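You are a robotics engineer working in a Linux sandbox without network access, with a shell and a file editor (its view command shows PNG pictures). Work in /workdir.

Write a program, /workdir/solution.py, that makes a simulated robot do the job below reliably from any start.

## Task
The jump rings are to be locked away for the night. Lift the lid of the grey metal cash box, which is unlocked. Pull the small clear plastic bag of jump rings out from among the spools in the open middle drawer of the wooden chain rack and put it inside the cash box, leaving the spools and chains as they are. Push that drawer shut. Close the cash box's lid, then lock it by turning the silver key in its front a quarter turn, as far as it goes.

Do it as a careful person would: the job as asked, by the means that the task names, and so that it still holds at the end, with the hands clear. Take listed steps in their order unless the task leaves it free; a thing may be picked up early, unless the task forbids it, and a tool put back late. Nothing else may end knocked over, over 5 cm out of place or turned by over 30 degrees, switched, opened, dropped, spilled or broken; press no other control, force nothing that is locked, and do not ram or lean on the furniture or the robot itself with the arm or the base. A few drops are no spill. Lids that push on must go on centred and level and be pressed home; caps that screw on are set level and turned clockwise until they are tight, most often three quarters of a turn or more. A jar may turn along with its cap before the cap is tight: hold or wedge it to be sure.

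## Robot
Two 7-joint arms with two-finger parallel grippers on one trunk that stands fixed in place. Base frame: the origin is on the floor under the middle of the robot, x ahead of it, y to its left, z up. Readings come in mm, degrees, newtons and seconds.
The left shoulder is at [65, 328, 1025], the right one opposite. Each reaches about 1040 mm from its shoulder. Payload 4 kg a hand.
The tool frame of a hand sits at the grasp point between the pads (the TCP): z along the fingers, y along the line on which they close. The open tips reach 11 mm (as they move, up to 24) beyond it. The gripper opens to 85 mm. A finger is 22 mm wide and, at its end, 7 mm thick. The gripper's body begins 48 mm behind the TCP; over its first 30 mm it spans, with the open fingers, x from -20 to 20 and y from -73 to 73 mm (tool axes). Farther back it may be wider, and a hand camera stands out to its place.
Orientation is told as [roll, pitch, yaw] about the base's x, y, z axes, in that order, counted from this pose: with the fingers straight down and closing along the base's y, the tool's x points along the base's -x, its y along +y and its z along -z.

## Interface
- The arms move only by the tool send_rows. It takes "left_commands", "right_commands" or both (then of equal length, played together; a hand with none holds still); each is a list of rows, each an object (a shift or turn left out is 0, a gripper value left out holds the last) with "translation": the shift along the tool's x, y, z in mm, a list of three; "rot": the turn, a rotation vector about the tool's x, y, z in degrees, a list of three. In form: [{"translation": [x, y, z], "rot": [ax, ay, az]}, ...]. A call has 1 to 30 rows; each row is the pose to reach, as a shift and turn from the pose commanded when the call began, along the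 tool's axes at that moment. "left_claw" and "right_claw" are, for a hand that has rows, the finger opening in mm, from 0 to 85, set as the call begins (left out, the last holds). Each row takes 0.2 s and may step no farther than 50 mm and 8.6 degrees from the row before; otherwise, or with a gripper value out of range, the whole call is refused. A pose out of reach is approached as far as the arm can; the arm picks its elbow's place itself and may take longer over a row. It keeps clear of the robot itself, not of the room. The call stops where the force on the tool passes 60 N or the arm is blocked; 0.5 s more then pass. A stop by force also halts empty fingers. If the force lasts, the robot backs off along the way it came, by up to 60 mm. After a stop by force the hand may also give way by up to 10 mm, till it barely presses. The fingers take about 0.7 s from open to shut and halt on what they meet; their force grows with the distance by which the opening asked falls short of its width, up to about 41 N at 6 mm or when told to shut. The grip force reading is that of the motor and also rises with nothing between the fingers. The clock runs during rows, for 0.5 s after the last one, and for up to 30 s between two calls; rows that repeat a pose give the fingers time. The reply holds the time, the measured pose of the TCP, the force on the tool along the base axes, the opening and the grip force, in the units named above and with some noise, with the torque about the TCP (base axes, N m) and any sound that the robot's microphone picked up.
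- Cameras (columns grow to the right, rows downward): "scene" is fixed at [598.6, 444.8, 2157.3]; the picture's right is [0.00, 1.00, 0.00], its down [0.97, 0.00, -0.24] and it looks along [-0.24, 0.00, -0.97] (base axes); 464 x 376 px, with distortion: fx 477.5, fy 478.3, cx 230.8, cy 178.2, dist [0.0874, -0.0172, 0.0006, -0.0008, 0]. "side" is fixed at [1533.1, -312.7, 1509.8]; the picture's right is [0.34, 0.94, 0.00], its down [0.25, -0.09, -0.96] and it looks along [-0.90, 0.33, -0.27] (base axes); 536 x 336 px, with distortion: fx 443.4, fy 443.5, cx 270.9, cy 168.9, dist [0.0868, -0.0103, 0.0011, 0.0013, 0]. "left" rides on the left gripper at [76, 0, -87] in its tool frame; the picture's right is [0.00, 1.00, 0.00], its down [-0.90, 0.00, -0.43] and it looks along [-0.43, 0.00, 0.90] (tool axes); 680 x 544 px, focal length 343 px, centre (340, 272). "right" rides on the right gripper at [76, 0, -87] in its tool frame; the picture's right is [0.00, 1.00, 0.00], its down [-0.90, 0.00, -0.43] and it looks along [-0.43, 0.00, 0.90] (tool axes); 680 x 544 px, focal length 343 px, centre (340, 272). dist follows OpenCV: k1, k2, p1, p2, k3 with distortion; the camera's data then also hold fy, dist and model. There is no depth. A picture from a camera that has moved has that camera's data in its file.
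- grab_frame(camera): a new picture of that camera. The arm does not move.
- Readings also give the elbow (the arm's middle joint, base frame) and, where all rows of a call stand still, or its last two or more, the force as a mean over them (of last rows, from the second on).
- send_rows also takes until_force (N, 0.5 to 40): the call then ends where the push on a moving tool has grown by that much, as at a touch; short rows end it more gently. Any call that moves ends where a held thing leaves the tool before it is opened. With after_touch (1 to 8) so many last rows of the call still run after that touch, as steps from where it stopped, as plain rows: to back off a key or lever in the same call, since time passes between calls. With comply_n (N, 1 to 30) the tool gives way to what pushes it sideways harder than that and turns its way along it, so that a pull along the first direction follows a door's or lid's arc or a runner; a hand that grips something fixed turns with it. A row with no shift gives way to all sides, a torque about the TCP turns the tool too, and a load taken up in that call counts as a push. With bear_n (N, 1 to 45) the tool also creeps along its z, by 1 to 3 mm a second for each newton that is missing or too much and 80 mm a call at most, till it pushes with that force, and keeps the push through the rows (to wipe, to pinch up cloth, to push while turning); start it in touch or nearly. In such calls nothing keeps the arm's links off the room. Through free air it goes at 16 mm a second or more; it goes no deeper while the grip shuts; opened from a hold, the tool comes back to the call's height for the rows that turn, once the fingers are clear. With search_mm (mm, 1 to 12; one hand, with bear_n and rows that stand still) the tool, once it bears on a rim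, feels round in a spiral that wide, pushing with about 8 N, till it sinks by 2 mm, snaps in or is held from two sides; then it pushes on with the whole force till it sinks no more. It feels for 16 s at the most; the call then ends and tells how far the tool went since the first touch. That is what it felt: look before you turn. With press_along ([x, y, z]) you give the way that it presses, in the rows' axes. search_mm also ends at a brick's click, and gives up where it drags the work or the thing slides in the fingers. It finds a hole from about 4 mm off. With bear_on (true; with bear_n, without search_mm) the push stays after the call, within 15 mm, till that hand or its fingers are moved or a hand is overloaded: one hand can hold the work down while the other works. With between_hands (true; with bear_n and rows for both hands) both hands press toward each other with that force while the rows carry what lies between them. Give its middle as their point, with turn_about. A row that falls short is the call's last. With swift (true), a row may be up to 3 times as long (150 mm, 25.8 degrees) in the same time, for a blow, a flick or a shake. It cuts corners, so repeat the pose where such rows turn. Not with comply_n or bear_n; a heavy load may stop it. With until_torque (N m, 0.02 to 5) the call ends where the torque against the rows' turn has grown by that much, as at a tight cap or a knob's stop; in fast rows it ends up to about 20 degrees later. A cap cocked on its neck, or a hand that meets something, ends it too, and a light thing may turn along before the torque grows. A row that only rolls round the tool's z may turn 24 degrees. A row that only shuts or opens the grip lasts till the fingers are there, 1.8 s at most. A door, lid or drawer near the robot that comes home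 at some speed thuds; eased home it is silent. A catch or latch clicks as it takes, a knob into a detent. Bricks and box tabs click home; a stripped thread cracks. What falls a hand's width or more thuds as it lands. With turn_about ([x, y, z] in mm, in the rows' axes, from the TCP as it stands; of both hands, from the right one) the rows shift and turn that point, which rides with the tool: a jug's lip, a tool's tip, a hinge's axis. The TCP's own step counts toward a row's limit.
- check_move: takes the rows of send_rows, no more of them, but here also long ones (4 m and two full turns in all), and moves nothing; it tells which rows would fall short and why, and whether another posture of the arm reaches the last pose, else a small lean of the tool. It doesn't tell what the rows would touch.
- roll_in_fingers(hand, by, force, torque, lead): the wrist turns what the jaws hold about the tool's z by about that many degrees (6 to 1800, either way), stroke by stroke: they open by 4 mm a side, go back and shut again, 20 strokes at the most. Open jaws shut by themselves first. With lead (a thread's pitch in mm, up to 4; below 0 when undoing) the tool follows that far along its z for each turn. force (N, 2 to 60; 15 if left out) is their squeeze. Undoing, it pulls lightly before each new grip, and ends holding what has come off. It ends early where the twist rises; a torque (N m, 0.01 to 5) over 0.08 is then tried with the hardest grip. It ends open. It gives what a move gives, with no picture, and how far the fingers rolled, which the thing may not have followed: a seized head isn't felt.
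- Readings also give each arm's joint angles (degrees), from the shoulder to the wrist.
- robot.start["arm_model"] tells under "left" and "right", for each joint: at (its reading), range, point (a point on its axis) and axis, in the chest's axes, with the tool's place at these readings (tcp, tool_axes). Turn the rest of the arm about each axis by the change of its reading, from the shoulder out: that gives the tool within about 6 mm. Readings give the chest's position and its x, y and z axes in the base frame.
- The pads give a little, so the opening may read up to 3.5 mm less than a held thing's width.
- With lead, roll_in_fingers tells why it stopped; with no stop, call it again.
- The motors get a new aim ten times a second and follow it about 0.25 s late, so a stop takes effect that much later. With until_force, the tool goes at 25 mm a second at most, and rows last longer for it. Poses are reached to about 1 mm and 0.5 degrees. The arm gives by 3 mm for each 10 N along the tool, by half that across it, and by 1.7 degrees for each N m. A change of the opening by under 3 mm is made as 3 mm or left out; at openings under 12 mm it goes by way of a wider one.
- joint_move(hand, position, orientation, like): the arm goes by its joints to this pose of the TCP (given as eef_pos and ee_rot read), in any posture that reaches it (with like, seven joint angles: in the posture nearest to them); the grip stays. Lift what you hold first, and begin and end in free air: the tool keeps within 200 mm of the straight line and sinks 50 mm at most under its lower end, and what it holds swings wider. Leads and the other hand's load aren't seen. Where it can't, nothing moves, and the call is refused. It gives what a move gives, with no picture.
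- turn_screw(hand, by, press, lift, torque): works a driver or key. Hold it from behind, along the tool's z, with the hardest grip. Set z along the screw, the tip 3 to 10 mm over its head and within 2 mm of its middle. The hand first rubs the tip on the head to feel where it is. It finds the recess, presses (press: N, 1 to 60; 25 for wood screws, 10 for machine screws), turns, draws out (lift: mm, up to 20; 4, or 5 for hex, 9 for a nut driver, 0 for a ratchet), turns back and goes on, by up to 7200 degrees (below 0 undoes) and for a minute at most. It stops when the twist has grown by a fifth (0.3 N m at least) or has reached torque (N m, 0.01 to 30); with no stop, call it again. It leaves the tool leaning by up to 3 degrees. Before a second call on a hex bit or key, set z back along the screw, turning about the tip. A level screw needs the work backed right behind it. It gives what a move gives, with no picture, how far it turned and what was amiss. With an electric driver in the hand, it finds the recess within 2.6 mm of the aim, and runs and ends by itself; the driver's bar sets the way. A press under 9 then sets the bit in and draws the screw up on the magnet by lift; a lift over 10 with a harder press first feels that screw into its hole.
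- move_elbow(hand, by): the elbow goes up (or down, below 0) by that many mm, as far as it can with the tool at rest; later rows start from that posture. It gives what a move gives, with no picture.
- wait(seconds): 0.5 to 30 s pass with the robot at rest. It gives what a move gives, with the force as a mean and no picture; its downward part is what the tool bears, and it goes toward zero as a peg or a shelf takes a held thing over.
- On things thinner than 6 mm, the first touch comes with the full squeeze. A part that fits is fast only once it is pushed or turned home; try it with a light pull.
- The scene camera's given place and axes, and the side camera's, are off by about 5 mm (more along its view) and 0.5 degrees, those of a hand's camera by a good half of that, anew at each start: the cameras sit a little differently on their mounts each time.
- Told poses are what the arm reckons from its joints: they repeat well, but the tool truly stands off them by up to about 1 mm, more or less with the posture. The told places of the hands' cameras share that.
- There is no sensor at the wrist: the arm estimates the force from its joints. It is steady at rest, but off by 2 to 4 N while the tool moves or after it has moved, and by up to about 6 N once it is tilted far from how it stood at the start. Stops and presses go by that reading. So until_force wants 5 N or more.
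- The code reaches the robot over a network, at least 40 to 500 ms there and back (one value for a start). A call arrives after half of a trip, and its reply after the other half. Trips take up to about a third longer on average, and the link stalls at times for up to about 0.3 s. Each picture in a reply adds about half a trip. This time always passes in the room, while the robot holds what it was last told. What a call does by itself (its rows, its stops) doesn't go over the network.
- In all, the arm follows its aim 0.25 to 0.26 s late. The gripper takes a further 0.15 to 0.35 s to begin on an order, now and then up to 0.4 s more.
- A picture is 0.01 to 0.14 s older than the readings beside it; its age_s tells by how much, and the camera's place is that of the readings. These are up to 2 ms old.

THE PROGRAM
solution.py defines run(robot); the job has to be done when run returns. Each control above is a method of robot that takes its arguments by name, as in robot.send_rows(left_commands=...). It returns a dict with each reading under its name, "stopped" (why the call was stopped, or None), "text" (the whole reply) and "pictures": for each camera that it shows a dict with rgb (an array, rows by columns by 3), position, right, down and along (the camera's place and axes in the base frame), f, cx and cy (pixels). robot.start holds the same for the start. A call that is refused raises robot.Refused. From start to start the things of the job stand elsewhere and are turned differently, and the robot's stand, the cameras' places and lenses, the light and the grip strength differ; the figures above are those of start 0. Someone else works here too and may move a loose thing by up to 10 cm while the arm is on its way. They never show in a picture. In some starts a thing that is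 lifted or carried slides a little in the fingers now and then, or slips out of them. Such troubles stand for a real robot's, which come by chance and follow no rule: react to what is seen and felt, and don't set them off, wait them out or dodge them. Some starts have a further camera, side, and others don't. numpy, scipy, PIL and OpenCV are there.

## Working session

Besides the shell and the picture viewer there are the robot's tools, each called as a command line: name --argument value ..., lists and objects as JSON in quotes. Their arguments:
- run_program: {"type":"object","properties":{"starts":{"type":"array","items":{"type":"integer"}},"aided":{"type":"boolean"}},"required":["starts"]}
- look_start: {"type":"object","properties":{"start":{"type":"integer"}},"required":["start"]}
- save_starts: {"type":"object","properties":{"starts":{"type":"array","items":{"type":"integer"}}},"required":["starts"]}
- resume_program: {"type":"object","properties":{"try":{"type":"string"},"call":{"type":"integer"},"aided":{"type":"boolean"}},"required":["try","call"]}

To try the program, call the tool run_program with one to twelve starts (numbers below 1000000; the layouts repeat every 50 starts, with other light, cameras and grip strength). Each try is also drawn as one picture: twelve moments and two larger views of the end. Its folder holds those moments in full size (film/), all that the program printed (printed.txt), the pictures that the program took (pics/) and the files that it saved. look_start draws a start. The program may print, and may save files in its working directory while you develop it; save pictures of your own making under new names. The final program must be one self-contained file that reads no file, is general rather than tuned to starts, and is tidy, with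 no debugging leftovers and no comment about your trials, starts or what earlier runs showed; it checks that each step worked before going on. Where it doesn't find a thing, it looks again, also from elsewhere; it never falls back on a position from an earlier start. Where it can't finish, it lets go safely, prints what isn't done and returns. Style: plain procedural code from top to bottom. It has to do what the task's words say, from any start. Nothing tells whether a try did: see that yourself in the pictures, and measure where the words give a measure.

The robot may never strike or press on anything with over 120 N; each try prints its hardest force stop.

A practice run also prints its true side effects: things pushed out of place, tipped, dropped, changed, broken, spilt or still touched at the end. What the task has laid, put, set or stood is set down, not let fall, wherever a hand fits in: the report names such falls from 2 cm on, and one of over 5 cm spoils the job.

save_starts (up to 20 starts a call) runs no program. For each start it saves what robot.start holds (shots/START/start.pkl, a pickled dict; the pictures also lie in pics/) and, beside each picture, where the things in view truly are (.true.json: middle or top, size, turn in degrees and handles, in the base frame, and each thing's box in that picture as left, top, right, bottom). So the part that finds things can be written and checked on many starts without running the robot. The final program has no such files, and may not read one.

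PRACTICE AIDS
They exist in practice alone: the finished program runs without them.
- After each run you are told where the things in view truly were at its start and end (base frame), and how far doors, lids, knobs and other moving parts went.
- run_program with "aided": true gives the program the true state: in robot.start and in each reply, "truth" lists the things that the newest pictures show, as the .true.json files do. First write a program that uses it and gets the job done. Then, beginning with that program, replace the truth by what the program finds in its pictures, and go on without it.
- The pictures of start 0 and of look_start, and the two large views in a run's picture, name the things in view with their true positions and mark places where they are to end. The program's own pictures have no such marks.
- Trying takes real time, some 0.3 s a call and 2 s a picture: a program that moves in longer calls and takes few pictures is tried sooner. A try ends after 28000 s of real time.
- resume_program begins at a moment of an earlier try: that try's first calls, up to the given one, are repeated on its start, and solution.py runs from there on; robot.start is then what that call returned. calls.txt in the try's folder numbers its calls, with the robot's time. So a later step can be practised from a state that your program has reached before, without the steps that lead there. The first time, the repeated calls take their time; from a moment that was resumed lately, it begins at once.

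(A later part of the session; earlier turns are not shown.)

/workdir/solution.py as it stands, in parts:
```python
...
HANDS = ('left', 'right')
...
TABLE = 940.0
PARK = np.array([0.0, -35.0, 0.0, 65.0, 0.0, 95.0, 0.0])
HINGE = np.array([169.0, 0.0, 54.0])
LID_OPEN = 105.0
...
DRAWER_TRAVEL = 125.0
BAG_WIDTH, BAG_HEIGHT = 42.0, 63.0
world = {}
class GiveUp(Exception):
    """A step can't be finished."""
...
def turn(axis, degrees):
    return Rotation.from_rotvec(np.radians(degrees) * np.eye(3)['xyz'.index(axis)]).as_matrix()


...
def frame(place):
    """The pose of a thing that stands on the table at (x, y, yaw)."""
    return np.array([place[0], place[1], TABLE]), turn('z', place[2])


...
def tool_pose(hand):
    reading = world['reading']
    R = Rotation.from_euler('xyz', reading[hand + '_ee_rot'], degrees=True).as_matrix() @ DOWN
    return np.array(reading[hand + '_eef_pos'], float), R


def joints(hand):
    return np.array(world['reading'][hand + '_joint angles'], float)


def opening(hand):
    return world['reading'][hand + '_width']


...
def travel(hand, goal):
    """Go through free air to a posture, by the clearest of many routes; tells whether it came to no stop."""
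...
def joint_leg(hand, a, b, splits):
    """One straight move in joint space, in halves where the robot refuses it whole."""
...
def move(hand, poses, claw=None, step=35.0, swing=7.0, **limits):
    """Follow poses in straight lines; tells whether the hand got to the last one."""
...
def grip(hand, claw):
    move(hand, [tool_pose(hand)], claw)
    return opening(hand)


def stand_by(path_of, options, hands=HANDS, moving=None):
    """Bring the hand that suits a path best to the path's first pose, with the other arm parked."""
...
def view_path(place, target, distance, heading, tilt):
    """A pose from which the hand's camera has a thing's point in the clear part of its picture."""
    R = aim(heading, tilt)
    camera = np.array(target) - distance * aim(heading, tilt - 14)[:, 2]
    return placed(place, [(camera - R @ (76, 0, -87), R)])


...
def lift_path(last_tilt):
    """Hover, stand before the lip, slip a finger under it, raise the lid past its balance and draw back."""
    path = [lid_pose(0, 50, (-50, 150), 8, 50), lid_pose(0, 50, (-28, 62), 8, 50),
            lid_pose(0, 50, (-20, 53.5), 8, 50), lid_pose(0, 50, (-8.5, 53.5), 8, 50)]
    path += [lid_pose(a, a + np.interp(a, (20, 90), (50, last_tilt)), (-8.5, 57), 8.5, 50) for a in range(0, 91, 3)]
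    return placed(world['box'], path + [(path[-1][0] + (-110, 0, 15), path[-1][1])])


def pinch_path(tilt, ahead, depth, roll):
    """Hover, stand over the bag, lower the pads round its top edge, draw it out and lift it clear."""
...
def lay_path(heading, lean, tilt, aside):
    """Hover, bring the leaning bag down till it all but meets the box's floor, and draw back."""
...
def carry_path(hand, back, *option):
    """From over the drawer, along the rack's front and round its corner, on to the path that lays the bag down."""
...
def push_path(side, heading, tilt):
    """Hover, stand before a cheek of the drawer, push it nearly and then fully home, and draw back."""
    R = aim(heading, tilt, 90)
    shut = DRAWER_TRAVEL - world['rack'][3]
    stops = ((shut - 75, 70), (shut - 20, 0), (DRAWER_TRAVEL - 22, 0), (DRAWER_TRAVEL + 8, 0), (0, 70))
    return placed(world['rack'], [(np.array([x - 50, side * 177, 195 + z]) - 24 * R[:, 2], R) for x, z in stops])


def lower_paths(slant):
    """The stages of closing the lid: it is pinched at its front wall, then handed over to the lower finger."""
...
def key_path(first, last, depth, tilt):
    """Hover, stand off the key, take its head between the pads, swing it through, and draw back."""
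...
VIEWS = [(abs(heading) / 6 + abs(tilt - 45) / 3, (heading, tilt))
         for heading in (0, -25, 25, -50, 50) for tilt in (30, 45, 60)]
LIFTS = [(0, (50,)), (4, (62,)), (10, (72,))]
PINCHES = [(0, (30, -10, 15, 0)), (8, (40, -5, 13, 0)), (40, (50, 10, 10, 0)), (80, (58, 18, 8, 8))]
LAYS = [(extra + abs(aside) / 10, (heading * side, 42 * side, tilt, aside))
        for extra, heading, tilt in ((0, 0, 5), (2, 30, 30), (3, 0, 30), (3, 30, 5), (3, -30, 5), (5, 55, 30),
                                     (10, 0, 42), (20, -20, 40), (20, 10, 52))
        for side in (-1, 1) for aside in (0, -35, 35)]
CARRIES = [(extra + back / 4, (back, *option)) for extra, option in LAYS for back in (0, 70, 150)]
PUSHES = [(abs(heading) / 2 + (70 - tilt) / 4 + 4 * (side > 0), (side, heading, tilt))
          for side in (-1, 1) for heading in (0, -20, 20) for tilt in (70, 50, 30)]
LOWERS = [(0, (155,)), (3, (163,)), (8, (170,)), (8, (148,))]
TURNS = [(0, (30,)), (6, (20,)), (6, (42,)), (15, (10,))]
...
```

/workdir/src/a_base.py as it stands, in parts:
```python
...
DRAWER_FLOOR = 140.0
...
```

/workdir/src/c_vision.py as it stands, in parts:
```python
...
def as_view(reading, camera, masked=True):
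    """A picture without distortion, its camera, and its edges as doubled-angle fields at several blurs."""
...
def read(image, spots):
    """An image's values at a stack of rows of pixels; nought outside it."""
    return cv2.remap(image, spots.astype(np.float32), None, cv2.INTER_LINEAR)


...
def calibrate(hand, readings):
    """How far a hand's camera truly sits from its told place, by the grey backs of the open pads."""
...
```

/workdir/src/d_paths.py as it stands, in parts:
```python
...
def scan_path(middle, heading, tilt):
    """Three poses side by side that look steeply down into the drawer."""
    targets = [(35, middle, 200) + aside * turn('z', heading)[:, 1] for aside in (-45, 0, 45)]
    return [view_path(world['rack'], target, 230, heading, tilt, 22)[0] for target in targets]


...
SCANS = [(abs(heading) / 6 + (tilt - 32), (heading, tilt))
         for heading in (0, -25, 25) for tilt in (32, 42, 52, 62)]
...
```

```bash
cd /workdir; cat > src/e_job.py <<'E'


# ---------------------------------------------------------------- finding things

def look(hand):
    return as_view(grab(hand), hand)


def unfold():
    """Draw both hands back from the bench, fold the arms with the cameras on top, and calibrate those."""
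    start = world['robot'].start
    for hand in HANDS:
        p, R = tool_pose(hand)
        if not (move(hand, [(p + (-80, 0, 80), R)]) and joint_leg(hand, joints(hand), PARK, 3)):
            raise GiveUp('an arm was stopped on its way')
    world['mount'] = {hand: calibrate(hand, [start, grab(hand)]) for hand in HANDS}


def survey():
    """Find the box and the rack from afar, with the hands' cameras panned if need be, and then from close by."""
    start = world['robot'].start
    views = [as_view(start, camera) for camera in start['pictures']]
    views += [as_view(grab(camera), camera) for camera in start['pictures'] if camera not in HANDS]
    for pan in (0, 30, -30):
        for hand in HANDS:
            travel(hand, PARK + (0, 0, 0, 0, pan, 0, 0))
            views.append(look(hand))
            travel(hand, PARK)
        rack, sure = fit(views, rack_parts, (550, 100, TABLE, 0, DRAWER_TRAVEL), (500, 800, 0, 85, 0), 16, 100000)
        box, surer = fit(views, box_parts, (550, 100, TABLE, 0, 0, 90), (500, 800, 0, 85, 0, 0), 16, 100000, grey_lid)
        if min(sure, surer) > 0.17:
            world.update(rack=rack, box=box)
            try:
                inspect_rack()
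                inspect_box()
                return
            except GiveUp:
                travel(world.pop('busy', 'left'), PARK)
                del world['rack'], world['box']
    raise GiveUp('the cash box or the rack is not to be found')


def overviews(name, target, distance, hands):
    """Views of a thing, each from somewhere else, for as long as the caller asks for more."""
    options = list(VIEWS)
    for _ in range(3):
        hand, option = stand_by(lambda *o: view_path(world[name], target, distance, *o), options, hands)
        options = [o for o in options if o[1][0] != option[0]]
        yield look(hand)
    raise GiveUp('the %s is not to be seen' % name)


def inspect_rack():
    for view in overviews('rack', (30, 0, 200), 310, HANDS):
        place, quality = fit([view], rack_parts, world['rack'], (60, 60, 2, 10, 10), 7, 10000)
        if quality > 0.3:
            world['rack'] = place
            return


def inspect_drawer():
    """Measure how far the drawer is out."""
    for view in overviews('rack', (70, 0, 200), 330, HANDS):
        place, quality = fit([view], rack_parts, np.r_[world['rack'][:4], 60], (0, 0, 0, 0, 70), 2, 200)
        if quality > 0.2:
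            world['rack'] = place
            return


def inspect_box(hands=HANDS):
    """Find the box again, open or shut, even if it has been moved; gives the view of it."""
    for view in overviews('box', (85, 0, 60), 360, hands):
        fits = [fit([view], box_parts, np.r_[world['box'][:4], lid, 45], (120, 120, 3, 25, 0, 45), 10, 20000)
                for lid in (0, LID_OPEN)]
        place, quality = max(fits, key=lambda f: f[1])
        if quality > 0.42:
            world['box'] = place
            return view


def refine_box(hand, lid_play=0):
    """Correct the box's place from close by; tells whether it was seen there."""
    place, quality = fit([look(hand)], box_parts, np.r_[world['box'][:5], 45], (7, 7, 3, 2, lid_play, 45), 2, 4000)
    seen = quality > 0.47 and np.linalg.norm((place - world['box'])[:3]) < 13
    if seen:
        world['box'] = place
    return seen


def approach_box(path_of, options, claw, hands=HANDS, moving=None):
    """Bring a hand to the first pose of a path, and do so anew if it doesn't see the box where it stood."""
    for again in (False, True):
        hand, option = stand_by(path_of, options, hands, moving)
        grip(hand, claw)
        if refine_box(hand) or again:
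            return hand, option
        inspect_box(hands)


def refine_bag(hand):
    """Correct the bag's place from over it; tells whether it was seen there."""
    place, quality = fit_bag([look(hand)], world['bag'], (18, 10, 0, 12), 3000)
    if quality > 0.6:
        world['bag'] = place
    return quality > 0.6


def approach_bag():
    """Search the drawer, stretch by stretch, till an open hand hovers over the bag and sees it edge on."""
    origin, axes = frame(world['rack'])
    among = np.r_[origin + axes @ (40, 0, DRAWER_FLOOR + BAG_HEIGHT), world['rack'][3]]
    for middle in (0, 90, -90):
        hand, option = stand_by(lambda *o: scan_path(middle, *o), SCANS)
        views = [look(hand) for pose in scan_path(middle, *option) if move(hand, [pose], 85)]
        world['bag'], quality = fit_bag(views, among, (40, 165, 0, 90), 60000)
        if quality > 0.4:
            hand, option = stand_by(pinch_path, PINCHES)
            grip(hand, 22)
            if refine_bag(hand):
                return hand, option
    raise GiveUp('the bag is not to be seen in the drawer')


def holding(hand):
    return opening(hand) > 0.25


# ---------------------------------------------------------------- the steps

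def open_lid():
    """Slip a finger under the lid's lip and raise the lid past its balance."""
    for _ in range(4):
        hand, option = approach_box(lift_path, LIFTS, 50, moving='lid')
        if move(hand, lift_path(*option)[1:2], until_force=10) and refine_box(hand):
            path = lift_path(*option)
            if move(hand, path[1:4], step=10):
                move(hand, path[4:], step=25)
        withdraw(hand)
        inspect_box()
        if world['box'][4] > 90:
            return
    raise GiveUp('the lid stays down')


def take_bag():
    """Pinch the bag's top edge and draw it up out of its gap; gives the hand that has it."""
    for _ in range(4):
        hand, option = approach_bag()
        if move(hand, pinch_path(*option)[1:2], until_force=10) and refine_bag(hand):
            path = pinch_path(*option)
            move(hand, path[1:3], step=5, until_force=12)
            if 0.25 < grip(hand, 0) < 5:
                p, R = tool_pose(hand)
                corners = [(x * BAG_WIDTH / 2, 0, -z * BAG_HEIGHT) for x in (-1, 1) for z in (0, 1)]
                world['held'] = (world['bag'][:3] + corners @ turn('z', world['bag'][3]).T - p) @ R
                if move(hand, path[3:4], step=6) and move(hand, path[4:], step=20) and holding(hand):
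                    return hand
                del world['held']
            grip(hand, 22)
        move(hand, pinch_path(*option)[:1])
    raise GiveUp('the bag does not stay in the fingers')


def lay_bag(hand):
    """Carry the bag to the box, low over drawer and table, and lay it on the box's floor."""
    _, (back, *option), _ = plan(lambda *o: carry_path(hand, *o), CARRIES, (hand,), onward=True)
    move(hand, carry_path(hand, back, *option)[1:3], step=25, swing=5)
    if holding(hand) and not refine_box(hand):
        inspect_box((hand,))
        _, option = stand_by(lay_path, LAYS, (hand,))
    path = lay_path(*option)
    if holding(hand) and move(hand, path[1:2], step=25):
        move(hand, path[2:3], step=5, until_force=8)
        del world['held']
        for claw in (12, 26):
            grip(hand, claw)
        move(hand, path[3:], step=20)
    world.pop('held', None)


def stow_bag():
    for _ in range(3):
        lay_bag(take_bag())
        if pale_area(inspect_box()) > 400:
            return
    raise GiveUp('the bag is not in the box')


def shut_drawer():
    """Push a cheek of the drawer with shut fingers till the drawer is home."""
    for _ in range(3):
        hand, option = stand_by(push_path, PUSHES, moving='drawer')
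        path = push_path(*option)
        if move(hand, path[1:2], claw=0) and move(hand, path[2:3], step=10, until_force=30):
            move(hand, path[3:4], step=4, until_force=15)
        move(hand, path[4:])
        world['rack'][4] = 0
        inspect_drawer()
        if world['rack'][4] < 7:
            return
    raise GiveUp('the drawer stays out')


def lower_lid(hand, option):
    """Pinch the lid's front wall, tip the lid forward on to the lower finger, and ease it down on that."""
    stages = lower_paths(*option)
    if not move(hand, stages[1] + stages[2], step=10):
        return
    for claw, stage, step in ((9, 3, 35), (24, 4, 10)):
        grip(hand, claw)
        if not move(hand, stages[stage], step=step):
            return
    grip(hand, 44)
    world['box'][4] = 55
    refine_box(hand, 6)
    stages = lower_paths(*option)
    if move(hand, stages[5] + stages[6], step=10):
        move(hand, stages[7], step=20)


def close_lid():
    inspect_box()
    for _ in range(3):
        hand, option = approach_box(lambda slant: sum(lower_paths(slant), []), LOWERS, 34, moving='lid')
        lower_lid(hand, option)
        withdraw(hand)
        world['box'][4] = 0
        inspect_box()
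        if world['box'][4] < 5:
            return
    raise GiveUp('the lid stays up')


def swing_key(first, last, depth, claw):
    """Grip the key's head and swing it round its axis; gives the opening with which it was held at the end."""
    hand, option = approach_box(lambda tilt: key_path(first, last, depth, tilt), TURNS, claw)
    path, held = key_path(first, last, depth, *option), 0
    if move(hand, path[1:2]) and move(hand, path[2:3], step=10, until_force=10):
        grip(hand, 0)
        held = opening(hand) * move(hand, path[3:-2])
        grip(hand, opening(hand) + 14)
        move(hand, path[-2:-1])
    move(hand, path[-1:])
    refine_box(hand)
    return held


def lock_box():
    """Turn the level key half way by its edges, then by its faces till it stands upright at its stop."""
    for _ in range(4):
        if world['box'][5] > 58:
            swing_key(0, 42, 6, 34)
        if 1.5 < swing_key(-22, 3, 10, 30) < 5 and world['box'][5] < 25:
            return
    raise GiveUp('the key does not turn')


def withdraw(hand):
    """Draw a hand that is still low back along its fingers and up."""
    p, R = tool_pose(hand)
    if p[2] < TABLE + 140:
        move(hand, [(p - 30 * R[:, 2], R), (p - 50 * R[:, 2] + (0, 0, 70), R)], step=20)


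def stand_clear():
    """Set down what a hand still holds, and fold its arm."""
    hand = world.get('busy', 'left')
    p, R = tool_pose(hand)
    if world.pop('held', None) is not None and holding(hand):
        move(hand, [(np.r_[p[:2], TABLE + 30], R)], step=10, until_force=6)
        grip(hand, 20)
        move(hand, [(p, R)])
    withdraw(hand)
    travel(hand, PARK)


def run(robot):
    world.clear()
    world.update(robot=robot, reading=robot.start, model=robot.start['arm_model'])
    steps = [('open the cash box', open_lid), ('put the bag in it', stow_bag), ('shut the drawer', shut_drawer),
             ('close the lid', close_lid), ('lock the box', lock_box)]
    try:
        unfold()
        survey()
        while steps:
            steps[0][1]()
            del steps[0]
    except (GiveUp, robot.Refused) as reason:
        print('Not done: %s (%s).' % (', '.join(name for name, _ in steps), reason))
    try:
        stand_clear()
    except (GiveUp, robot.Refused) as reason:
        print('The arm is not folded (%s).' % reason)
E
cat > src/x_log.py <<'E'


# ---- development overlay: logging
import pickle, time, sys, traceback
np.set_printoptions(precision=1, suppress=True, linewidth=220)
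_print = print
def note(*a):
    with open('log.txt', 'a') as f: _print(*a, file=f)
TRUE = {}
def true_places(r):
    if 'truth' not in r: return
    T = {t['name']: t for t in r['truth']}
    if 'cash box lid' in T:
        l = T['cash box lid']; yaw = np.degrees(np.arctan2(-l['axis'][0], l['axis'][1]))
        box = np.array([*(np.array(l['pivot']) - turn('z', yaw) @ HINGE)[:2], TABLE, yaw, l['now'], TRUE.get('box', [90] * 6)[5]])
        if 'cash box key' in T:
            k = np.array(T['cash box key']['pivot']); d = l['pivot'] - k; box[3] = (yaw + np.degrees(np.arctan2(d[1], d[0]))) / 2; box[:2] = k[:2]; box[5] = T['cash box key']['now']
        TRUE['box'] = box
    if 'middle chain drawer' in T:
        dr = T['middle chain drawer']; a = np.degrees(np.arctan2(-dr['axis'][1], -dr['axis'][0]))
        TRUE['rack'] = np.array([*(dr['centre'] + np.array(dr['axis']) * (125 - dr['now']))[:2], TABLE, a, dr['now']])
    if 'small bag of jump rings' in T:
        g = T['small bag of jump rings']; TRUE['bag'] = np.array([*g['centre'][:2], g['foot_top_z'][1], g.get('yaw', 0)]); TRUE['g'] = (g['centre'], g.get('yaw'), g.get('tilt'), g.get('foot_top_z'))
def versus(name, place):
    if name not in TRUE: return ''
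    e = place - TRUE[name]; e[:3] = e[:3] @ turn('z', TRUE[name][3]); return 'err %s' % e
class Logged:
    def __init__(s, robot): s.r = robot; s.start = robot.start; s.Refused = robot.Refused; s.n = 0; true_places(robot.start)
    def __getattr__(s, name):
        def call(**kw):
            h = kw.get('hand') or ('left' if 'left_commands' in kw else 'right')
            try: r = getattr(s.r, name)(**kw)
            except s.Refused as e:
                note('REFUSED', name, e); raise
            s.n += 1; true_places(r)
            if name in ('send_rows', 'joint_move'):
                ex = [l[:200] for l in r['text'].split('\n') if not l.startswith(('left_', 'right_', 'clock', 'chest')) and 'joints allow' not in l]
                note('%3d %s %s t%.0f' % (s.n, name[0], h[0], r['clock']), np.array(r[h + '_eef_pos']), 'F', np.array(r[h + '_contact_force']), 'w', r[h + '_width'], 'q', np.round(r[h + '_joint angles']).astype(int), ex or '')
            return r
        return call
def caller():
    return '/'.join(f.name for f in traceback.extract_stack()[:-2] if f.name in globals() and f.name not in ('run', 'look', 'overviews', 'grab'))
_run, _plan, _grab, _fit, _fit_bag, _pale_area = run, plan, grab, fit, fit_bag, pale_area
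def run(robot): _run(Logged(robot)); note('END cpu %.0f' % time.process_time(), TRUE)
def plan(path_of, options, hands=HANDS, moving=None, onward=False):
    out = _plan(path_of, options, hands, moving, onward); note('PLAN', caller(), out[0], out[1], out[2].round()); return out
COUNT = [0]
def grab(cam):
    reply = _grab(cam); COUNT[0] += 1; name = '%02d_%s_%s' % (COUNT[0], cam, caller().replace('_', '').replace('/', '-')); p = dict(reply['pictures'][cam])
    cv2.imwrite(name + '.png', p.pop('rgb')[:, :, ::-1])
    pickle.dump((p, {k: v for k, v in reply.items() if k != 'pictures'}, {'true': TRUE, **{k: v for k, v in world.items() if k in ('box', 'rack', 'bag', 'held', 'mount')}}), open(name + '.pkl', 'wb'))
    note('   LOOK', name, TRUE.get('g', ''))
    return reply
def fit(views, parts_of, *a):
    place, q = _fit(views, parts_of, *a); name = parts_of.__name__[:-6]; note('   FIT', caller(), name, place, 'q %.2f' % q, versus(name, place)); return place, q
def fit_bag(*a):
    place, q = _fit_bag(*a); note('   FIT', caller(), 'bag', place, 'q %.2f' % q, versus('bag', place)); return place, q
def pale_area(view):
    a = _pale_area(view); note('   FIT pale', a); return a
E
cat > build.sh <<'E'
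#!/bin/bash
cd /workdir; cat src/{a_base,b_arm,c_vision,d_paths,e_job}.py "$@" > solution.py; python -m pyflakes solution.py 2>/dev/null; python -c "import ast;ast.parse(open('solution.py').read())"
E
chmod +x build.sh; ./build.sh src/x_log.py; wc solution.py
```

```text
  978  6397 47161 solution.py
```

run_program --starts '[151,196,162]' --aided true

```text
start 151: the program ran to its end; ended at 260 s after 105 calls; force stops 0; side effects: small bag of jump rings was let fall 3 cm into its place; picture: runs/011_start151/film.png
truly, at the start (base frame, mm): cash box lid middle [590.0, -75.0, 1016.0], turned to -0.0 degrees (shut 0.0, open 105.0); small bag of jump rings middle [560.0, 400.0, 1111.0], turned 31.0 degrees; middle chain drawer middle [521.0, 359.0, 1106.0], slid to 125.0 (shut 0.0, open 125.0); cash box key middle [501.0, -81.0, 969.0], turned to 90.0 degrees (shut 0.0, open 90.0); gold paperclip chain middle [480.0, 335.0, 1127.0]; green enamel chain middle [480.0, 354.0, 1126.0]; rainbow enamel chain middle [480.0, 315.0, 1127.0]; gold figaro chain middle [480.0, 373.0, 1125.0]; red enamel chain middle [480.0, 295.0, 1125.0]; gold rolo chain middle [479.0, 393.0, 1124.0]; blue enamel chain middle [479.0, 275.0, 1124.0]; green bead chain middle [479.0, 255.0, 1123.0]; gold wheat chain middle [480.0, 415.0, 1127.0]; right looped gold chain middle [482.0, 294.0, 1064.0]; left looped gold chain middle [482.0, 418.0, 1062.0]; gold ring chain middle [480.0, 454.0, 1125.0]
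truly, at the end (base frame, mm): cash box lid middle [586.0, -78.0, 1016.0], turned to -0.0 degrees (shut 0.0, open 105.0); small bag of jump rings middle [615.0, -109.0, 943.0], turned 8.0 degrees; middle chain drawer middle [646.0, 359.0, 1106.0], slid to 0.0 (shut 0.0, open 125.0); cash box key middle [496.0, -85.0, 974.0], turned to -0.0 degrees (shut 0.0, open 90.0)
truly, parts that move: cash box lid turns from 0 (shut) to 105 (open) degrees: -0 at the start, -0 to 105 on the way, -0 at the end; middle chain drawer slides from 0 (shut) to 125 (open) mm: 125 at the start, -0 to 125 on the way, 0 at the end; cash box key turns from 0 (shut) to 90 (open) degrees: 90 at the start, -0 to 90 on the way, -0 at the end; top chain drawer slides from 0 (shut) to 125 (open) mm: 0 at the start, 0 to 0 on the way, 0 at the end

start 196: the program ran to its end; ended at 336 s after 110 calls; force stops 0; side effects: small bag of jump rings was let fall 3 cm into its place; picture: runs/011_start196/film.png
truly, at the start (base frame, mm): cash box lid middle [487.0, 424.0, 1016.0], turned to -0.0 degrees (shut 0.0, open 105.0); small bag of jump rings middle [78.0, 714.0, 1111.0], turned 76.0 degrees; cash box top [491.0, 431.0, 943.0], turned -39.0 degrees; middle chain drawer middle [79.0, 658.0, 1106.0], slid to 125.0 (shut 0.0, open 125.0); cash box key middle [427.0, 357.0, 969.0], turned to 90.0 degrees (shut 0.0, open 90.0); cash box middle [486.0, 426.0, 966.0], turned -39.0 degrees; garnet bead chain spool middle [188.0, 583.0, 1102.0], turned -45.0 degrees; pink bead chain spool middle [200.0, 620.0, 1102.0], turned -45.0 degrees; antique gold rope chain spool middle [244.0, 628.0, 976.0], turned -45.0 degrees; tagged empty spool middle [174.0, 643.0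, 1102.0], turned -45.0 degrees; rose gold heart chain spool middle [300.0, 695.0, 1226.0], turned -45.0 degrees; red enamel chain spool middle [137.0, 635.0, 1109.0], turned -45.0 degrees; spare gold rope chain spool middle [728.0, 332.0, 962.0], turned -45.0 degrees; rose gold cable chain spool middle [238.0, 680.0, 976.0], turned -45.0 degrees; empty spool middle [150.0, 668.0, 1102.0], turned -45.0 degrees; welding stylus middle [730.0, 243.0, 948.0], turned -45.0 degrees
truly, at the end (base frame, mm): cash box lid middle [486.0, 422.0, 1016.0], turned to -0.0 degrees (shut 0.0, open 105.0); small bag of jump rings middle [478.0, 466.0, 943.0], turned 54.0 degrees; cash box top [490.0, 429.0, 943.0], turned -40.0 degrees; middle chain drawer middle [168.0, 746.0, 1106.0], slid to 0.0 (shut 0.0, open 125.0); cash box key middle [426.0, 354.0, 974.0], turned to -0.0 degrees (shut 0.0, open 90.0); chunky paperclip chain middle [207.0, 698.0, 1248.0]; rose gold heart chain spool middle [300.0, 695.0, 1226.0], turned -45.0 degrees; long oval chain middle [191.0, 713.0, 1245.0]
truly, parts that move: cash box lid turns from 0 (shut) to 105 (open) degrees: -0 at the start, -0 to 105 on the way, -0 at the end; middle chain drawer slides from 0 (shut) to 125 (open) mm: 125 at the start, -0 to 125 on the way, 0 at the end; cash box key turns from 0 (shut) to 90 (open) degrees: 90 at the start, -0 to 90 on the way, -0 at the end; welder power key slides from 0 (shut) to 2 (open) mm: -0 at the start, -0 to -0 on the way, -0 at the end; top chain drawer slides from 0 (shut) to 125 (open) mm: 0 at the start, 0 to 0 on the way, 0 at the end; bottom chain drawer slides from 0 (shut) to 125 (open) mm: 0 at the start, 0 to 0 on the way, 0 at the end

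start 162: the program ran to its end; ended at 216 s after 71 calls; force stops 0; side effects: cash box tipped; cash box was pushed out of place; cash box lid is still touched; picture: runs/011_start162/film.png
truly, at the start (base frame, mm): cash box lid middle [664.0, -269.0, 1016.0], turned to -0.0 degrees (shut 0.0, open 105.0); small bag of jump rings middle [962.0, 98.0, 1111.0], turned -14.0 degrees; middle chain drawer middle [905.0, 98.0, 1106.0], slid to 125.0 (shut 0.0, open 125.0); cash box key middle [597.0, -209.0, 969.0], turned to 90.0 degrees (shut 0.0, open 90.0); welding stylus middle [490.0, -554.0, 948.0], turned -135.0 degrees; spare gold rope chain spool middle [580.0, -552.0, 962.0], turned -135.0 degrees; cash box middle [665.0, -268.0, 966.0], turned -128.0 degrees; copper earth plate middle [388.0, -657.0, 946.0], turned -135.0 degrees; gold bangle middle [276.0, -728.0, 943.0], turned -135.0 degrees
truly, at the end (base frame, mm): cash box lid middle [282.0, -400.0, 1459.0], turned to 80.3 degrees (shut 0.0, open 105.0); small bag of jump rings middle [236.0, -506.0, 1265.0], turned 17.0 degrees; cash box top [231.0, -533.0, 1373.0], turned -156.0 degrees; middle chain drawer middle [993.0, 9.0, 1106.0], slid to 0.0 (shut 0.0, open 125.0); cash box key middle [152.0, -503.0, 1318.0], turned to 90.0 degrees (shut 0.0, open 90.0); cash box middle [223.0, -510.0, 1374.0], turned -156.0 degrees
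truly, parts that move: cash box lid turns from 0 (shut) to 105 (open) degrees: -0 at the start, -0 to 105 on the way, 80.3 at the end; middle chain drawer slides from 0 (shut) to 125 (open) mm: 125 at the start, -0 to 125 on the way, 0 at the end; cash box key turns from 0 (shut) to 90 (open) degrees: 90 at the start, 90 to 90 on the way, 90 at the end; top chain drawer slides from 0 (shut) to 125 (open) mm: 0 at the start, 0 to 0 on the way, 0 at the end
Not done: close the lid, lock the box (an arm was stopped on its way).
```

```bash
cd /workdir; cut -c1-230 runs/011_start162/log.txt; grep FIT runs/011_start151/log.txt | cut -c1-200
```

```text
  1 s l t1 [ 293.6  335.5 1208.7] F [ 1.6 -0.1 -0.1] w 85.2 q [ -86   26 -127   84   22  111  144] 
  2 j l t9 [ 229.1  328.5 1464.2] F [-0.7 -2.4  0.5] w 85.2 q [  0 -35   0  65  -1  95   1] 
  3 s r t11 [ 294.1 -335.9 1209.4] F [0.5 0.  1.8] w 85.2 q [ -89   25 -126   84   21  110  147] 
  4 j r t19 [ 229.4 -328.8 1464.3] F [-3.4  1.3  2.7] w 85.2 q [ -1 -35   0  65   0  95   0] 
   LOOK 01_left_unfold ([962.0, 98.0, 1111.0], -14.0, 3, [1080.0, 1143.0])
   LOOK 02_right_unfold ([962.0, 98.0, 1111.0], -14.0, 3, [1080.0, 1143.0])
   LOOK 03_scene_survey ([962.0, 98.0, 1111.0], -14.0, 3, [1080.0, 1143.0])
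   LOOK 04_side_survey ([962.0, 98.0, 1111.0], -14.0, 3, [1080.0, 1143.0])
   LOOK 05_left_survey ([962.0, 98.0, 1111.0], -14.0, 3, [1080.0, 1143.0])
   LOOK 06_right_survey ([962.0, 98.0, 1111.0], -14.0, 3, [1080.0, 1143.0])
   FIT survey rack [894.8  89.1 940.  -45.1 125. ] q 0.33 err [ -1.  -13.5   0.   -0.1   0. ]
   FIT survey box [ 602.7 -215.1  940.   -37.2    0.    90. ] q 0.29 err [0.2 2.5 0.  1.3 0.  0. ]
PLAN survey/inspect_rack/stand_by left (25, 45) [15. 36.  0. 27. -4. 72.  5.]
 11 j l t51 [ 773.2  120.  1291.1] F [-1.4  0.2  0.9] w 85.2 q [14 36 -1 27 -3 72  4] 
   LOOK 07_left_survey-inspectrack ([962.0, 98.0, 1111.0], -14.0, 3, [1080.0, 1143.0])
   FIT survey/inspect_rack rack [905.   98.9 939.7 -44.7 124.4] q 0.41 err [-0.6  0.6 -0.3  0.3 -0.6]
PLAN survey/inspect_box/stand_by left (0, 45) [ 49.  21.  -1.  70.  14.  45. -19.]
 13 j l t54 [ 528.  -159.1 1193. ] F [0.5 1.3 0.5] w 85.2 q [ 50  21   0  70  14  46 -19] 
   LOOK 08_left_survey-inspectbox ([962.0, 98.0, 1111.0], -14.0, 3, [1080.0, 1143.0])
   FIT survey/inspect_box box [ 602.  -215.8  939.6  -38.1    0.    84.3] q 0.59 err [ 0.1  1.5 -0.4  0.4  0.  -5.7]
   FIT survey/inspect_box box [ 634.8 -223.1  935.7  -38.2  105.    78. ] q 0.20 err [ 30.2  16.3  -4.3   0.3 105.  -12. ]
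PLAN open_lid/approach_box/stand_by right (50,) [  20.   13.  -25.  101. -121.  -72.  -15.]
 15 j l t59 [ 229.7  328.8 1464.4] F [ 0.6 -0.5  1.2] w 85.2 q [  0 -35   0  65   0  95   0] 
 16 j r t68 [ 530.  -236.2 1116.9] F [-1.2  0.1  4.2] w 85.2 q [  21   13  -24  101 -121  -72  -14] 
 17 s r t70 [ 530.1 -236.3 1117. ] F [-1.2  0.2  4.2] w 50.5 q [  21   13  -24  101 -121  -72  -14] 
   LOOK 09_right_openlid-approachbox-refinebox ([962.0, 98.0, 1111.0], -14.0, 3, [1080.0, 1143.0])
   FIT open_lid/approach_box/refine_box box [ 600.  -219.2  940.7  -38.1    0.    92.2] q 0.53 err [ 0.6 -2.3  0.7  0.4  0.   2.2]
 19 s r t74 [ 546.3 -252.5 1030.1] F [-1.3 -1.   4.2] w 50.5 q [  21   19  -21  110 -112  -62  -28] 
   LOOK 10_right_openlid-refinebox ([962.0, 98.0, 1111.0], -14.0, 3, [1080.0, 1143.0])
   FIT open_lid/refine_box box [ 599.5 -218.6  941.4  -38.4    0.    92.2] q 0.59 err [-0.1 -2.2  1.4  0.1  0.   2.2]
 21 s r t77 [ 560.5 -264.8 1022.5] F [-2.3  0.9  3.2] w 50.5 q [  19   20  -19  110 -110  -60  -28] 
 22 s r t83 [ 694.9 -369.9 1199.4] F [-3.1  0.4  3.8] w 50.5 q [   2   22  -18   72 -127  -64   20] 
 23 s r t85 [ 616.  -308.5 1215.9] F [-1.2  1.1  3.5] w 50.5 q [   9   14  -20   81 -126  -70   12] 
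PLAN open_lid/inspect_box/stand_by right (0, 45) [ 45.  15.  -1.  78.  45.  84. -88.]
 24 j r t98 [ 527.  -160.7 1194.8] F [-1.6 -1.   4.2] w 50.5 q [ 46  15   0  78  45  84 -88] 
   LOOK 11_right_openlid-inspectbox ([962.0, 98.0, 1111.0], -14.0, 3, [1080.0, 1143.0])
   FIT open_lid/inspect_box box [ 610.  -218.4  917.3  -38.4    0.    69.5] q 0.41 err [   7.9    4.5  -22.7   -0.1 -105.   -20.5]
   FIT open_lid/inspect_box box [ 603.1 -217.3  939.1  -38.1  105.    78.3] q 0.53 err [  1.8   1.1  -0.9   0.1   0.  -11.7]
PLAN stow_bag/take_bag/approach_bag/stand_by left (25, 52) [19. 38.  0. 41. -1. 49.  1.]
 26 j r t106 [ 229.7 -328.2 1464.5] F [-1.6  1.1  2.5] w 49.9 q [-24 -34   7  65 -22  99  18] 
 27 j l t110 [ 827.1   63.3 1226. ] F [-1.5  0.  -0.2] w 85.2 q [18 38 -1 40  0 50  1] 
 28 s l t111 [ 827.3   63.  1224.4] F [-0.1  0.   0.3] w 85.2 q [19 38 -1 41  1 49  0] 
   LOOK 12_left_stowbag-takebag-approachbag ([962.0, 98.0, 1111.0], -14.0, 3, [1080.0, 1143.0])
 30 s l t112 [ 841.4  106.2 1225.6] F [-1.2 -1.1 -1. ] w 85.2 q [13 39 -4 40 -3 50  6] 
   LOOK 13_left_stowbag-takebag-approachbag ([962.0, 98.0, 1111.0], -14.0, 3, [1080.0, 1143.0])
 32 s l t113 [ 857.3  147.7 1225.7] F [-1.  -1.5  0.1] w 85.2 q [ 8 40 -6 38 -5 51 11] 
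   LOOK 14_left_stowbag-takebag-approachbag ([962.0, 98.0, 1111.0], -14.0, 3, [1080.0, 1143.0])
   FIT stow_bag/take_bag/approach_bag bag [ 960.1   99.9 1142.7  -10.1] q 0.50 err [-2.3  1.4 -0.3  3.9]
PLAN stow_bag/take_bag/approach_bag/stand_by left (58, 18, 8, 8) [19. 39.  6. 48.  7. 26. -3.]
 34 j l t116 [ 873.4  144.1 1324.7] F [-1.1  0.6 -0.2] w 85.2 q [14 36  1 40  2 38  4] 
 35 j l t117 [ 894.   110.4 1246.2] F [-2.3 -0.2  2.5] w 85.2 q [19 39  6 49  5 26 -2] 
 36 s l t119 [ 893.8  110.5 1246.6] F [-2.2 -0.1  2.5] w 22.3 q [19 39  6 49  5 26 -2] 
   LOOK 15_left_stowbag-takebag-approachbag-refinebag ([962.0, 98.0, 1111.0], -14.0, 3, [1080.0, 1143.0])
   FIT stow_bag/take_bag/approach_bag/refine_bag bag [ 956.1  100.  1142.7  -10. ] q 0.88 err [-6.2  0.5 -0.3  4. ]
 38 s l t123 [ 945.7  100.6 1179.6] F [ 0.4  0.8 -0.8] w 22.3 q [17 57  4 16  3 49  1] 
   LOOK 16_left_stowbag-takebag-refinebag ([962.0, 98.0, 1111.0], -14.0, 3, [1080.0, 1143.0])
   FIT stow_bag/take_bag/refine_bag bag [ 961.4   98.9 1142.7   -9.5] q 0.97 err [-0.8  0.8 -0.3  4.5]
 40 s l t126 [ 962.9   97.9 1158.4] F [-3.4  0.3  4.8] w 22.3 q [16 65  4  3  2 55  1] 
 41 s l t127 [ 962.9   96.8 1157.6] F [-1.4  0.9  3. ] w 1.6 q [16 64  4  4  2 54  1] 
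 42 s l t129 [ 964.6   97.2 1206.5] F [-0.2  0.7  0.9] w 1.2 q [18 54  6 25  5 34 -2] 
 43 s l t131 [ 895.   108.2 1282. ] F [-0.8  1.2  0.8] w 0.9 q [20 40  6 39  6 34 -3] 
PLAN stow_bag/lay_bag left (0, 0, -42, 42, 0) [20. 40.  6. 39.  6. 34. -3.]
 44 s l t137 [ 662.1 -236.8 1128.6] F [-2.3 -1.  -0.2] w 0.9 q [ 22  49 -24  45 -24  46   1] 
   LOOK 17_left_stowbag-laybag-refinebox ([632.0, -252.0, 1095.0], -51.0, 46, [1068.0, 1122.0])
   FIT stow_bag/lay_bag/refine_box box [ 604.6 -215.8  942.6  -38.4  105.    28.3] q 0.63 err [  2.1   3.1   2.6  -0.2   0.  -61.7]
 46 s l t140 [ 679.  -291.7 1042.6] F [-2.2 -0.3  0. ] w 0.9 q [ 27  59 -23  39 -24  42   2] 
 47 s l t142 [ 679.4 -291.3 1003.9] F [ 0.8 -1.2  1.3] w 0.9 q [ 26  61 -25  43 -24  37   6] 
 48 s l t143 [ 679.4 -291.3 1003.7] F [ 0.6 -1.3  1. ] w 12.1 q [ 26  61 -25  43 -24  37   6] 
 49 s l t144 [ 679.4 -291.3 1003.7] F [ 0.6 -1.4  1. ] w 26.0 q [ 26  61 -25  43 -24  37   6] 
 50 s l t146 [ 668.  -252.  1140.8] F [-0.4  0.4  0.9] w 26.0 q [ 25  51 -22  37 -23  51  -3] 
PLAN stow_bag/inspect_box/stand_by left (0, 45) [ 50.  21.   1.  70.  10.  45. -15.]
 51 j l t149 [ 531.6 -158.  1195.8] F [-1.3 -0.6  0.6] w 26.0 q [ 49  20   0  70  11  45 -15] 
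   LOOK 18_left_stowbag-inspectbox ([655.0, -303.0, 943.0], -62.0, 90, [943.0, 944.0])
   FIT stow_bag/inspect_box box [ 609.9 -217.6  914.5  -38.3    0.   146.9] q 0.40 err [   7.3    5.1  -25.5   -0.1 -105.    56.9]
   FIT stow_bag/inspect_box box [ 603.1 -215.5  936.9  -38.3  105.    74.6] q 0.55 err [  0.7   2.4  -3.1  -0.    0.  -15.4]
   FIT pale 2244
PLAN shut_drawer/stand_by left (-1, 0, 70) [ 10.  16.   4.  95.  95. -37.   8.]
 53 j l t156 [ 674.    74.9 1213.2] F [-1.3 -1.1  1.2] w 26.0 q [ 11  16   5  95  94 -37   8] 
 54 s l t157 [ 712.5   34.9 1143.3] F [-1.6 -0.7 -0.9] w 0.0 q [ 13  26   2  94  80 -33  24] 
 55 s l t162 [ 799.2  -50.4 1141.4] F [-3.9  2.1  1.3] w 0.0 q [ 21  39   5  70  94 -27   3] 
 56 s l t164 [ 815.4  -65.4 1143.3] F [-4.8  2.1  1.2] w 0.0 q [ 22  42   7  64  99 -28  -4] ['heard: click', "stopped in row 8 (left hand): the force on the tool changed by as much as was asked; the commanded pose now lies on the
 57 s l t166 [ 725.9   22.2 1210.9] F [-2.7 -2.6 -1.8] w 0.0 q [ 16  24   6  84  96 -33   2] 
PLAN shut_drawer/inspect_drawer/stand_by left (0, 60) [ -5.  37.   1.  43. -49.  63.  58.]
 58 j l t174 [ 812.7  190.7 1259.5] F [-1.3 -0.5  0.4] w 0.0 q [ -6  37  -2  42 -47  62  58] 
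   LOOK 19_left_shutdrawer-inspectdrawer ([655.0, -303.0, 943.0], -62.0, 90, [943.0, 944.0])
   FIT shut_drawer/inspect_drawer rack [905.   98.9 939.7 -44.7  -0.2] q 0.38 err [-0.3  1.3 -0.3  0.3 -0.2]
PLAN close_lid/inspect_box/stand_by left (0, 45) [ 50.  21.   1.  71.  11.  44. -16.]
 60 j l t179 [ 530.4 -157.7 1190.7] F [-0.3 -0.1 -1. ] w 0.0 q [ 50  20   0  71  12  44 -17] 
   LOOK 20_left_closelid-inspectbox ([655.0, -303.0, 943.0], -62.0, 90, [943.0, 944.0])
   FIT close_lid/inspect_box box [ 602.5 -216.8  904.4  -38.     0.    76.9] q 0.44 err [   1.1    1.1  -35.6    0.2 -105.   -13.1]
   FIT close_lid/inspect_box box [ 603.2 -215.5  936.6  -38.2  105.    46.8] q 0.52 err [  0.8   2.6  -3.4   0.    0.  -43.2]
PLAN close_lid/approach_box/stand_by right (170,) [   0.   18.  -32.   87. -103.  -68.   -3.]
 62 j l t185 [ 229.1  328.8 1464.4] F [0.  0.3 0.9] w 0.0 q [  0 -35   0  65   0  95   0] 
 63 j r t195 [ 660.5 -337.1 1232.9] F [-1.9  0.3  3.7] w 50.5 q [   2   17  -29   87 -104  -67   -3] 
 64 s r t196 [ 660.5 -337.2 1232.9] F [-2.   0.3  3.7] w 34.4 q [   2   17  -29   87 -104  -67   -3] 
   LOOK 21_right_closelid-approachbox-refinebox ([655.0, -303.0, 943.0], -62.0, 90, [943.0, 944.0])
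   FIT close_lid/approach_box/refine_box box [ 601.5 -222.   943.7  -38.3  105.    45.9] q 0.63 err [  3.5  -3.7   3.7  -0.    0.  -44.1]
 66 s r t200 [ 727.  -398.2 1168.8] F [-2.3 -0.7  2.4] w 34.4 q [ -4  26 -26  87 -96 -57  -8] 
 67 s r t201 [ 727.6 -397.4 1167.2] F [-4.5  0.9  3.7] w 15.2 q [ -4  26 -26  87 -96 -57  -8] 
 68 s r t205 [ 635.9 -323.4 1164.9] F [-1.7  2.7 10.7] w 16.4 q [ 12  24 -24 111 -76 -79 -42] 
PLAN close_lid/inspect_box/stand_by right (0, 45) [ 45.  15.  -1.  78.  45.  84. -87.]
REFUSED joint_move it found no way there; nothing moved
 69 j r t208 [ 698.6 -179.6 1176.2] F [-1.6  0.3 -5.2] w 10.8 q [ 18  22 -20 100 -78 -53 -25] ['stopped (right hand): the held thing left the tool; the commanded pose is now the measured one']
 70 j r t216 [ 229.  -328.  1464.2] F [ -2.1   0.2 -10. ] w 14.9 q [  0 -35   0  65   0  95  -1] 
END cpu 42 {'box': array([ 157. , -504. ,  940. ,  -28.7,   80.6,   90. ]), 'rack': array([904.2,  97.8, 940. , -45. ,   0. ]), 'bag': array([ 236., -506., 1301.,   17.]), 'g': ([236.0, -506.0, 1264.0], 17.0, 143, [1227.0, 1301.0]
   FIT survey rack [523.8 356.9 940.    0.2 125. ] q 0.40 err [ 2.8 -2.1  0.   0.2  0. ]
   FIT survey box [511.6 -86.8 940.    6.4   0.   90. ] q 0.38 err [ 1.2 -3.   0.  -0.7  0.   0. ]
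   FIT survey/inspect_rack rack [522.1 357.8 941.3  -0.1 124.2] q 0.53 err [ 1.1 -1.2  1.3 -0.1 -0.8]
   FIT survey/inspect_box box [511.6 -84.2 940.8   6.8   0.   76. ] q 0.57 err [  1.6  -0.4   0.8  -0.2   0.  -14. ]
   FIT survey/inspect_box box [537.4 -64.3 941.4   6.5 105.   32.7] q 0.20 err [ 29.6  16.2   1.4  -0.5 105.  -57.3]
   FIT open_lid/approach_box/refine_box box [509.9 -86.1 939.7   6.6   0.   91.9] q 0.45 err [-0.3 -2.1 -0.3 -0.4  0.   1.9]
   FIT open_lid/approach_box/inspect_box box [511.7 -84.2 940.8   6.9   0.   75.7] q 0.58 err [  1.7  -0.4   0.8  -0.2   0.  -14.3]
   FIT open_lid/approach_box/inspect_box box [539.  -66.2 938.    6.9 105.   60.7] q 0.20 err [ 31.   14.1  -2.   -0.1 105.  -29.3]
   FIT open_lid/approach_box/refine_box box [509.8 -86.  939.8   6.7   0.   89.7] q 0.45 err [-0.4 -1.9 -0.2 -0.4  0.  -0.3]
   FIT open_lid/refine_box box [510.3 -86.2 938.9   6.6   0.   32.2] q 0.63 err [  0.   -2.2  -1.1  -0.4   0.  -57.8]
   FIT open_lid/inspect_box box [520.3 -81.6 910.6   6.6   0.   64.4] q 0.44 err [  10.5    1.1  -29.4   -0.4 -105.   -25.6]
   FIT open_lid/inspect_box box [511.5 -84.3 940.7   6.7 105.   81.8] q 0.54 err [ 1.5 -0.5  0.7 -0.3  0.  -8.2]
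   FIT stow_bag/take_bag/approach_bag bag [ 561.5  398.4 1144.3   30.8] q 0.74 err [ 0.5 -2.1  1.3 -0.2]
   FIT stow_bag/take_bag/approach_bag/refine_bag bag [ 562.5  399.7 1144.3   32. ] q 0.97 err [ 2.  -1.6  1.3  1. ]
   FIT stow_bag/take_bag/refine_bag bag [ 563.7  400.5 1144.3   31.9] q 0.92 err [ 3.4 -1.5  1.3  0.9]
   FIT stow_bag/lay_bag/refine_box box [513.  -81.5 942.8   6.7 105.   79.8] q 0.66 err [  3.3   2.1   2.8  -0.3   0.  -10.2]
   FIT stow_bag/inspect_box box [519.9 -82.1 910.6   6.7   0.   96.4] q 0.43 err [  10.     0.7  -29.4   -0.3 -105.     6.4]
   FIT stow_bag/inspect_box box [512.5 -83.2 939.    6.7 105.   73.9] q 0.54 err [  2.6   0.5  -1.   -0.3   0.  -16.1]
   FIT pale 2292
   FIT shut_drawer/inspect_drawer rack [522.1 357.8 941.3  -0.1  -0.1] q 0.46 err [ 1.1 -1.2  1.3 -0.1 -0.1]
   FIT close_lid/inspect_box box [517.8 -79.1 917.4   6.7   0.   69. ] q 0.44 err [   8.3    3.9  -22.6   -0.3 -105.   -21. ]
   FIT close_lid/inspect_box box [512.1 -83.2 938.7   6.7 105.   68.4] q 0.53 err [  2.2   0.5  -1.3  -0.3   0.  -21.6]
   FIT close_lid/approach_box/refine_box box [512.1 -84.8 942.2   6.5 105.   68.8] q 0.64 err [  2.   -1.1   2.2  -0.5   0.  -21.2]
   FIT close_lid/lower_lid/refine_box box [508.8 -83.3 939.7   5.4  59.5  71.2] q 0.60 err [  1.8  -0.5  -0.3  -0.5   0.6 -18.8]
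   FIT close_lid/inspect_box box [508.  -83.6 941.    5.7   0.   86.9] q 0.58 err [ 1.9 -0.8  1.   0.   0.  -3.1]
   FIT close_lid/inspect_box box [580.5 -12.7 948.8  -0.1 105.  -30.4] q 0.20 err [  81.1   62.5    8.8   -5.8  105.  -120.4]
   FIT lock_box/swing_key/approach_box/refine_box box [507.5 -83.1 940.8   5.5   0.   84.5] q 0.64 err [ 1.4 -0.3  0.8 -0.3  0.  -5.5]
   FIT lock_box/swing_key/refine_box box [507.3 -84.2 940.6   5.5   0.   41. ] q 0.60 err [ 1.2 -1.3  0.6 -0.3  0.  -6.6]
   FIT lock_box/swing_key/approach_box/refine_box box [507.4 -83.5 940.6   5.5   0.   46.3] q 0.61 err [ 1.3 -0.6  0.6 -0.2  0.  -1.3]
   FIT lock_box/swing_key/refine_box box [507.  -85.1 940.1   5.7   0.   -3.3] q 0.64 err [ 1.9 -1.3  0.1 -0.   0.  -3.3]
```

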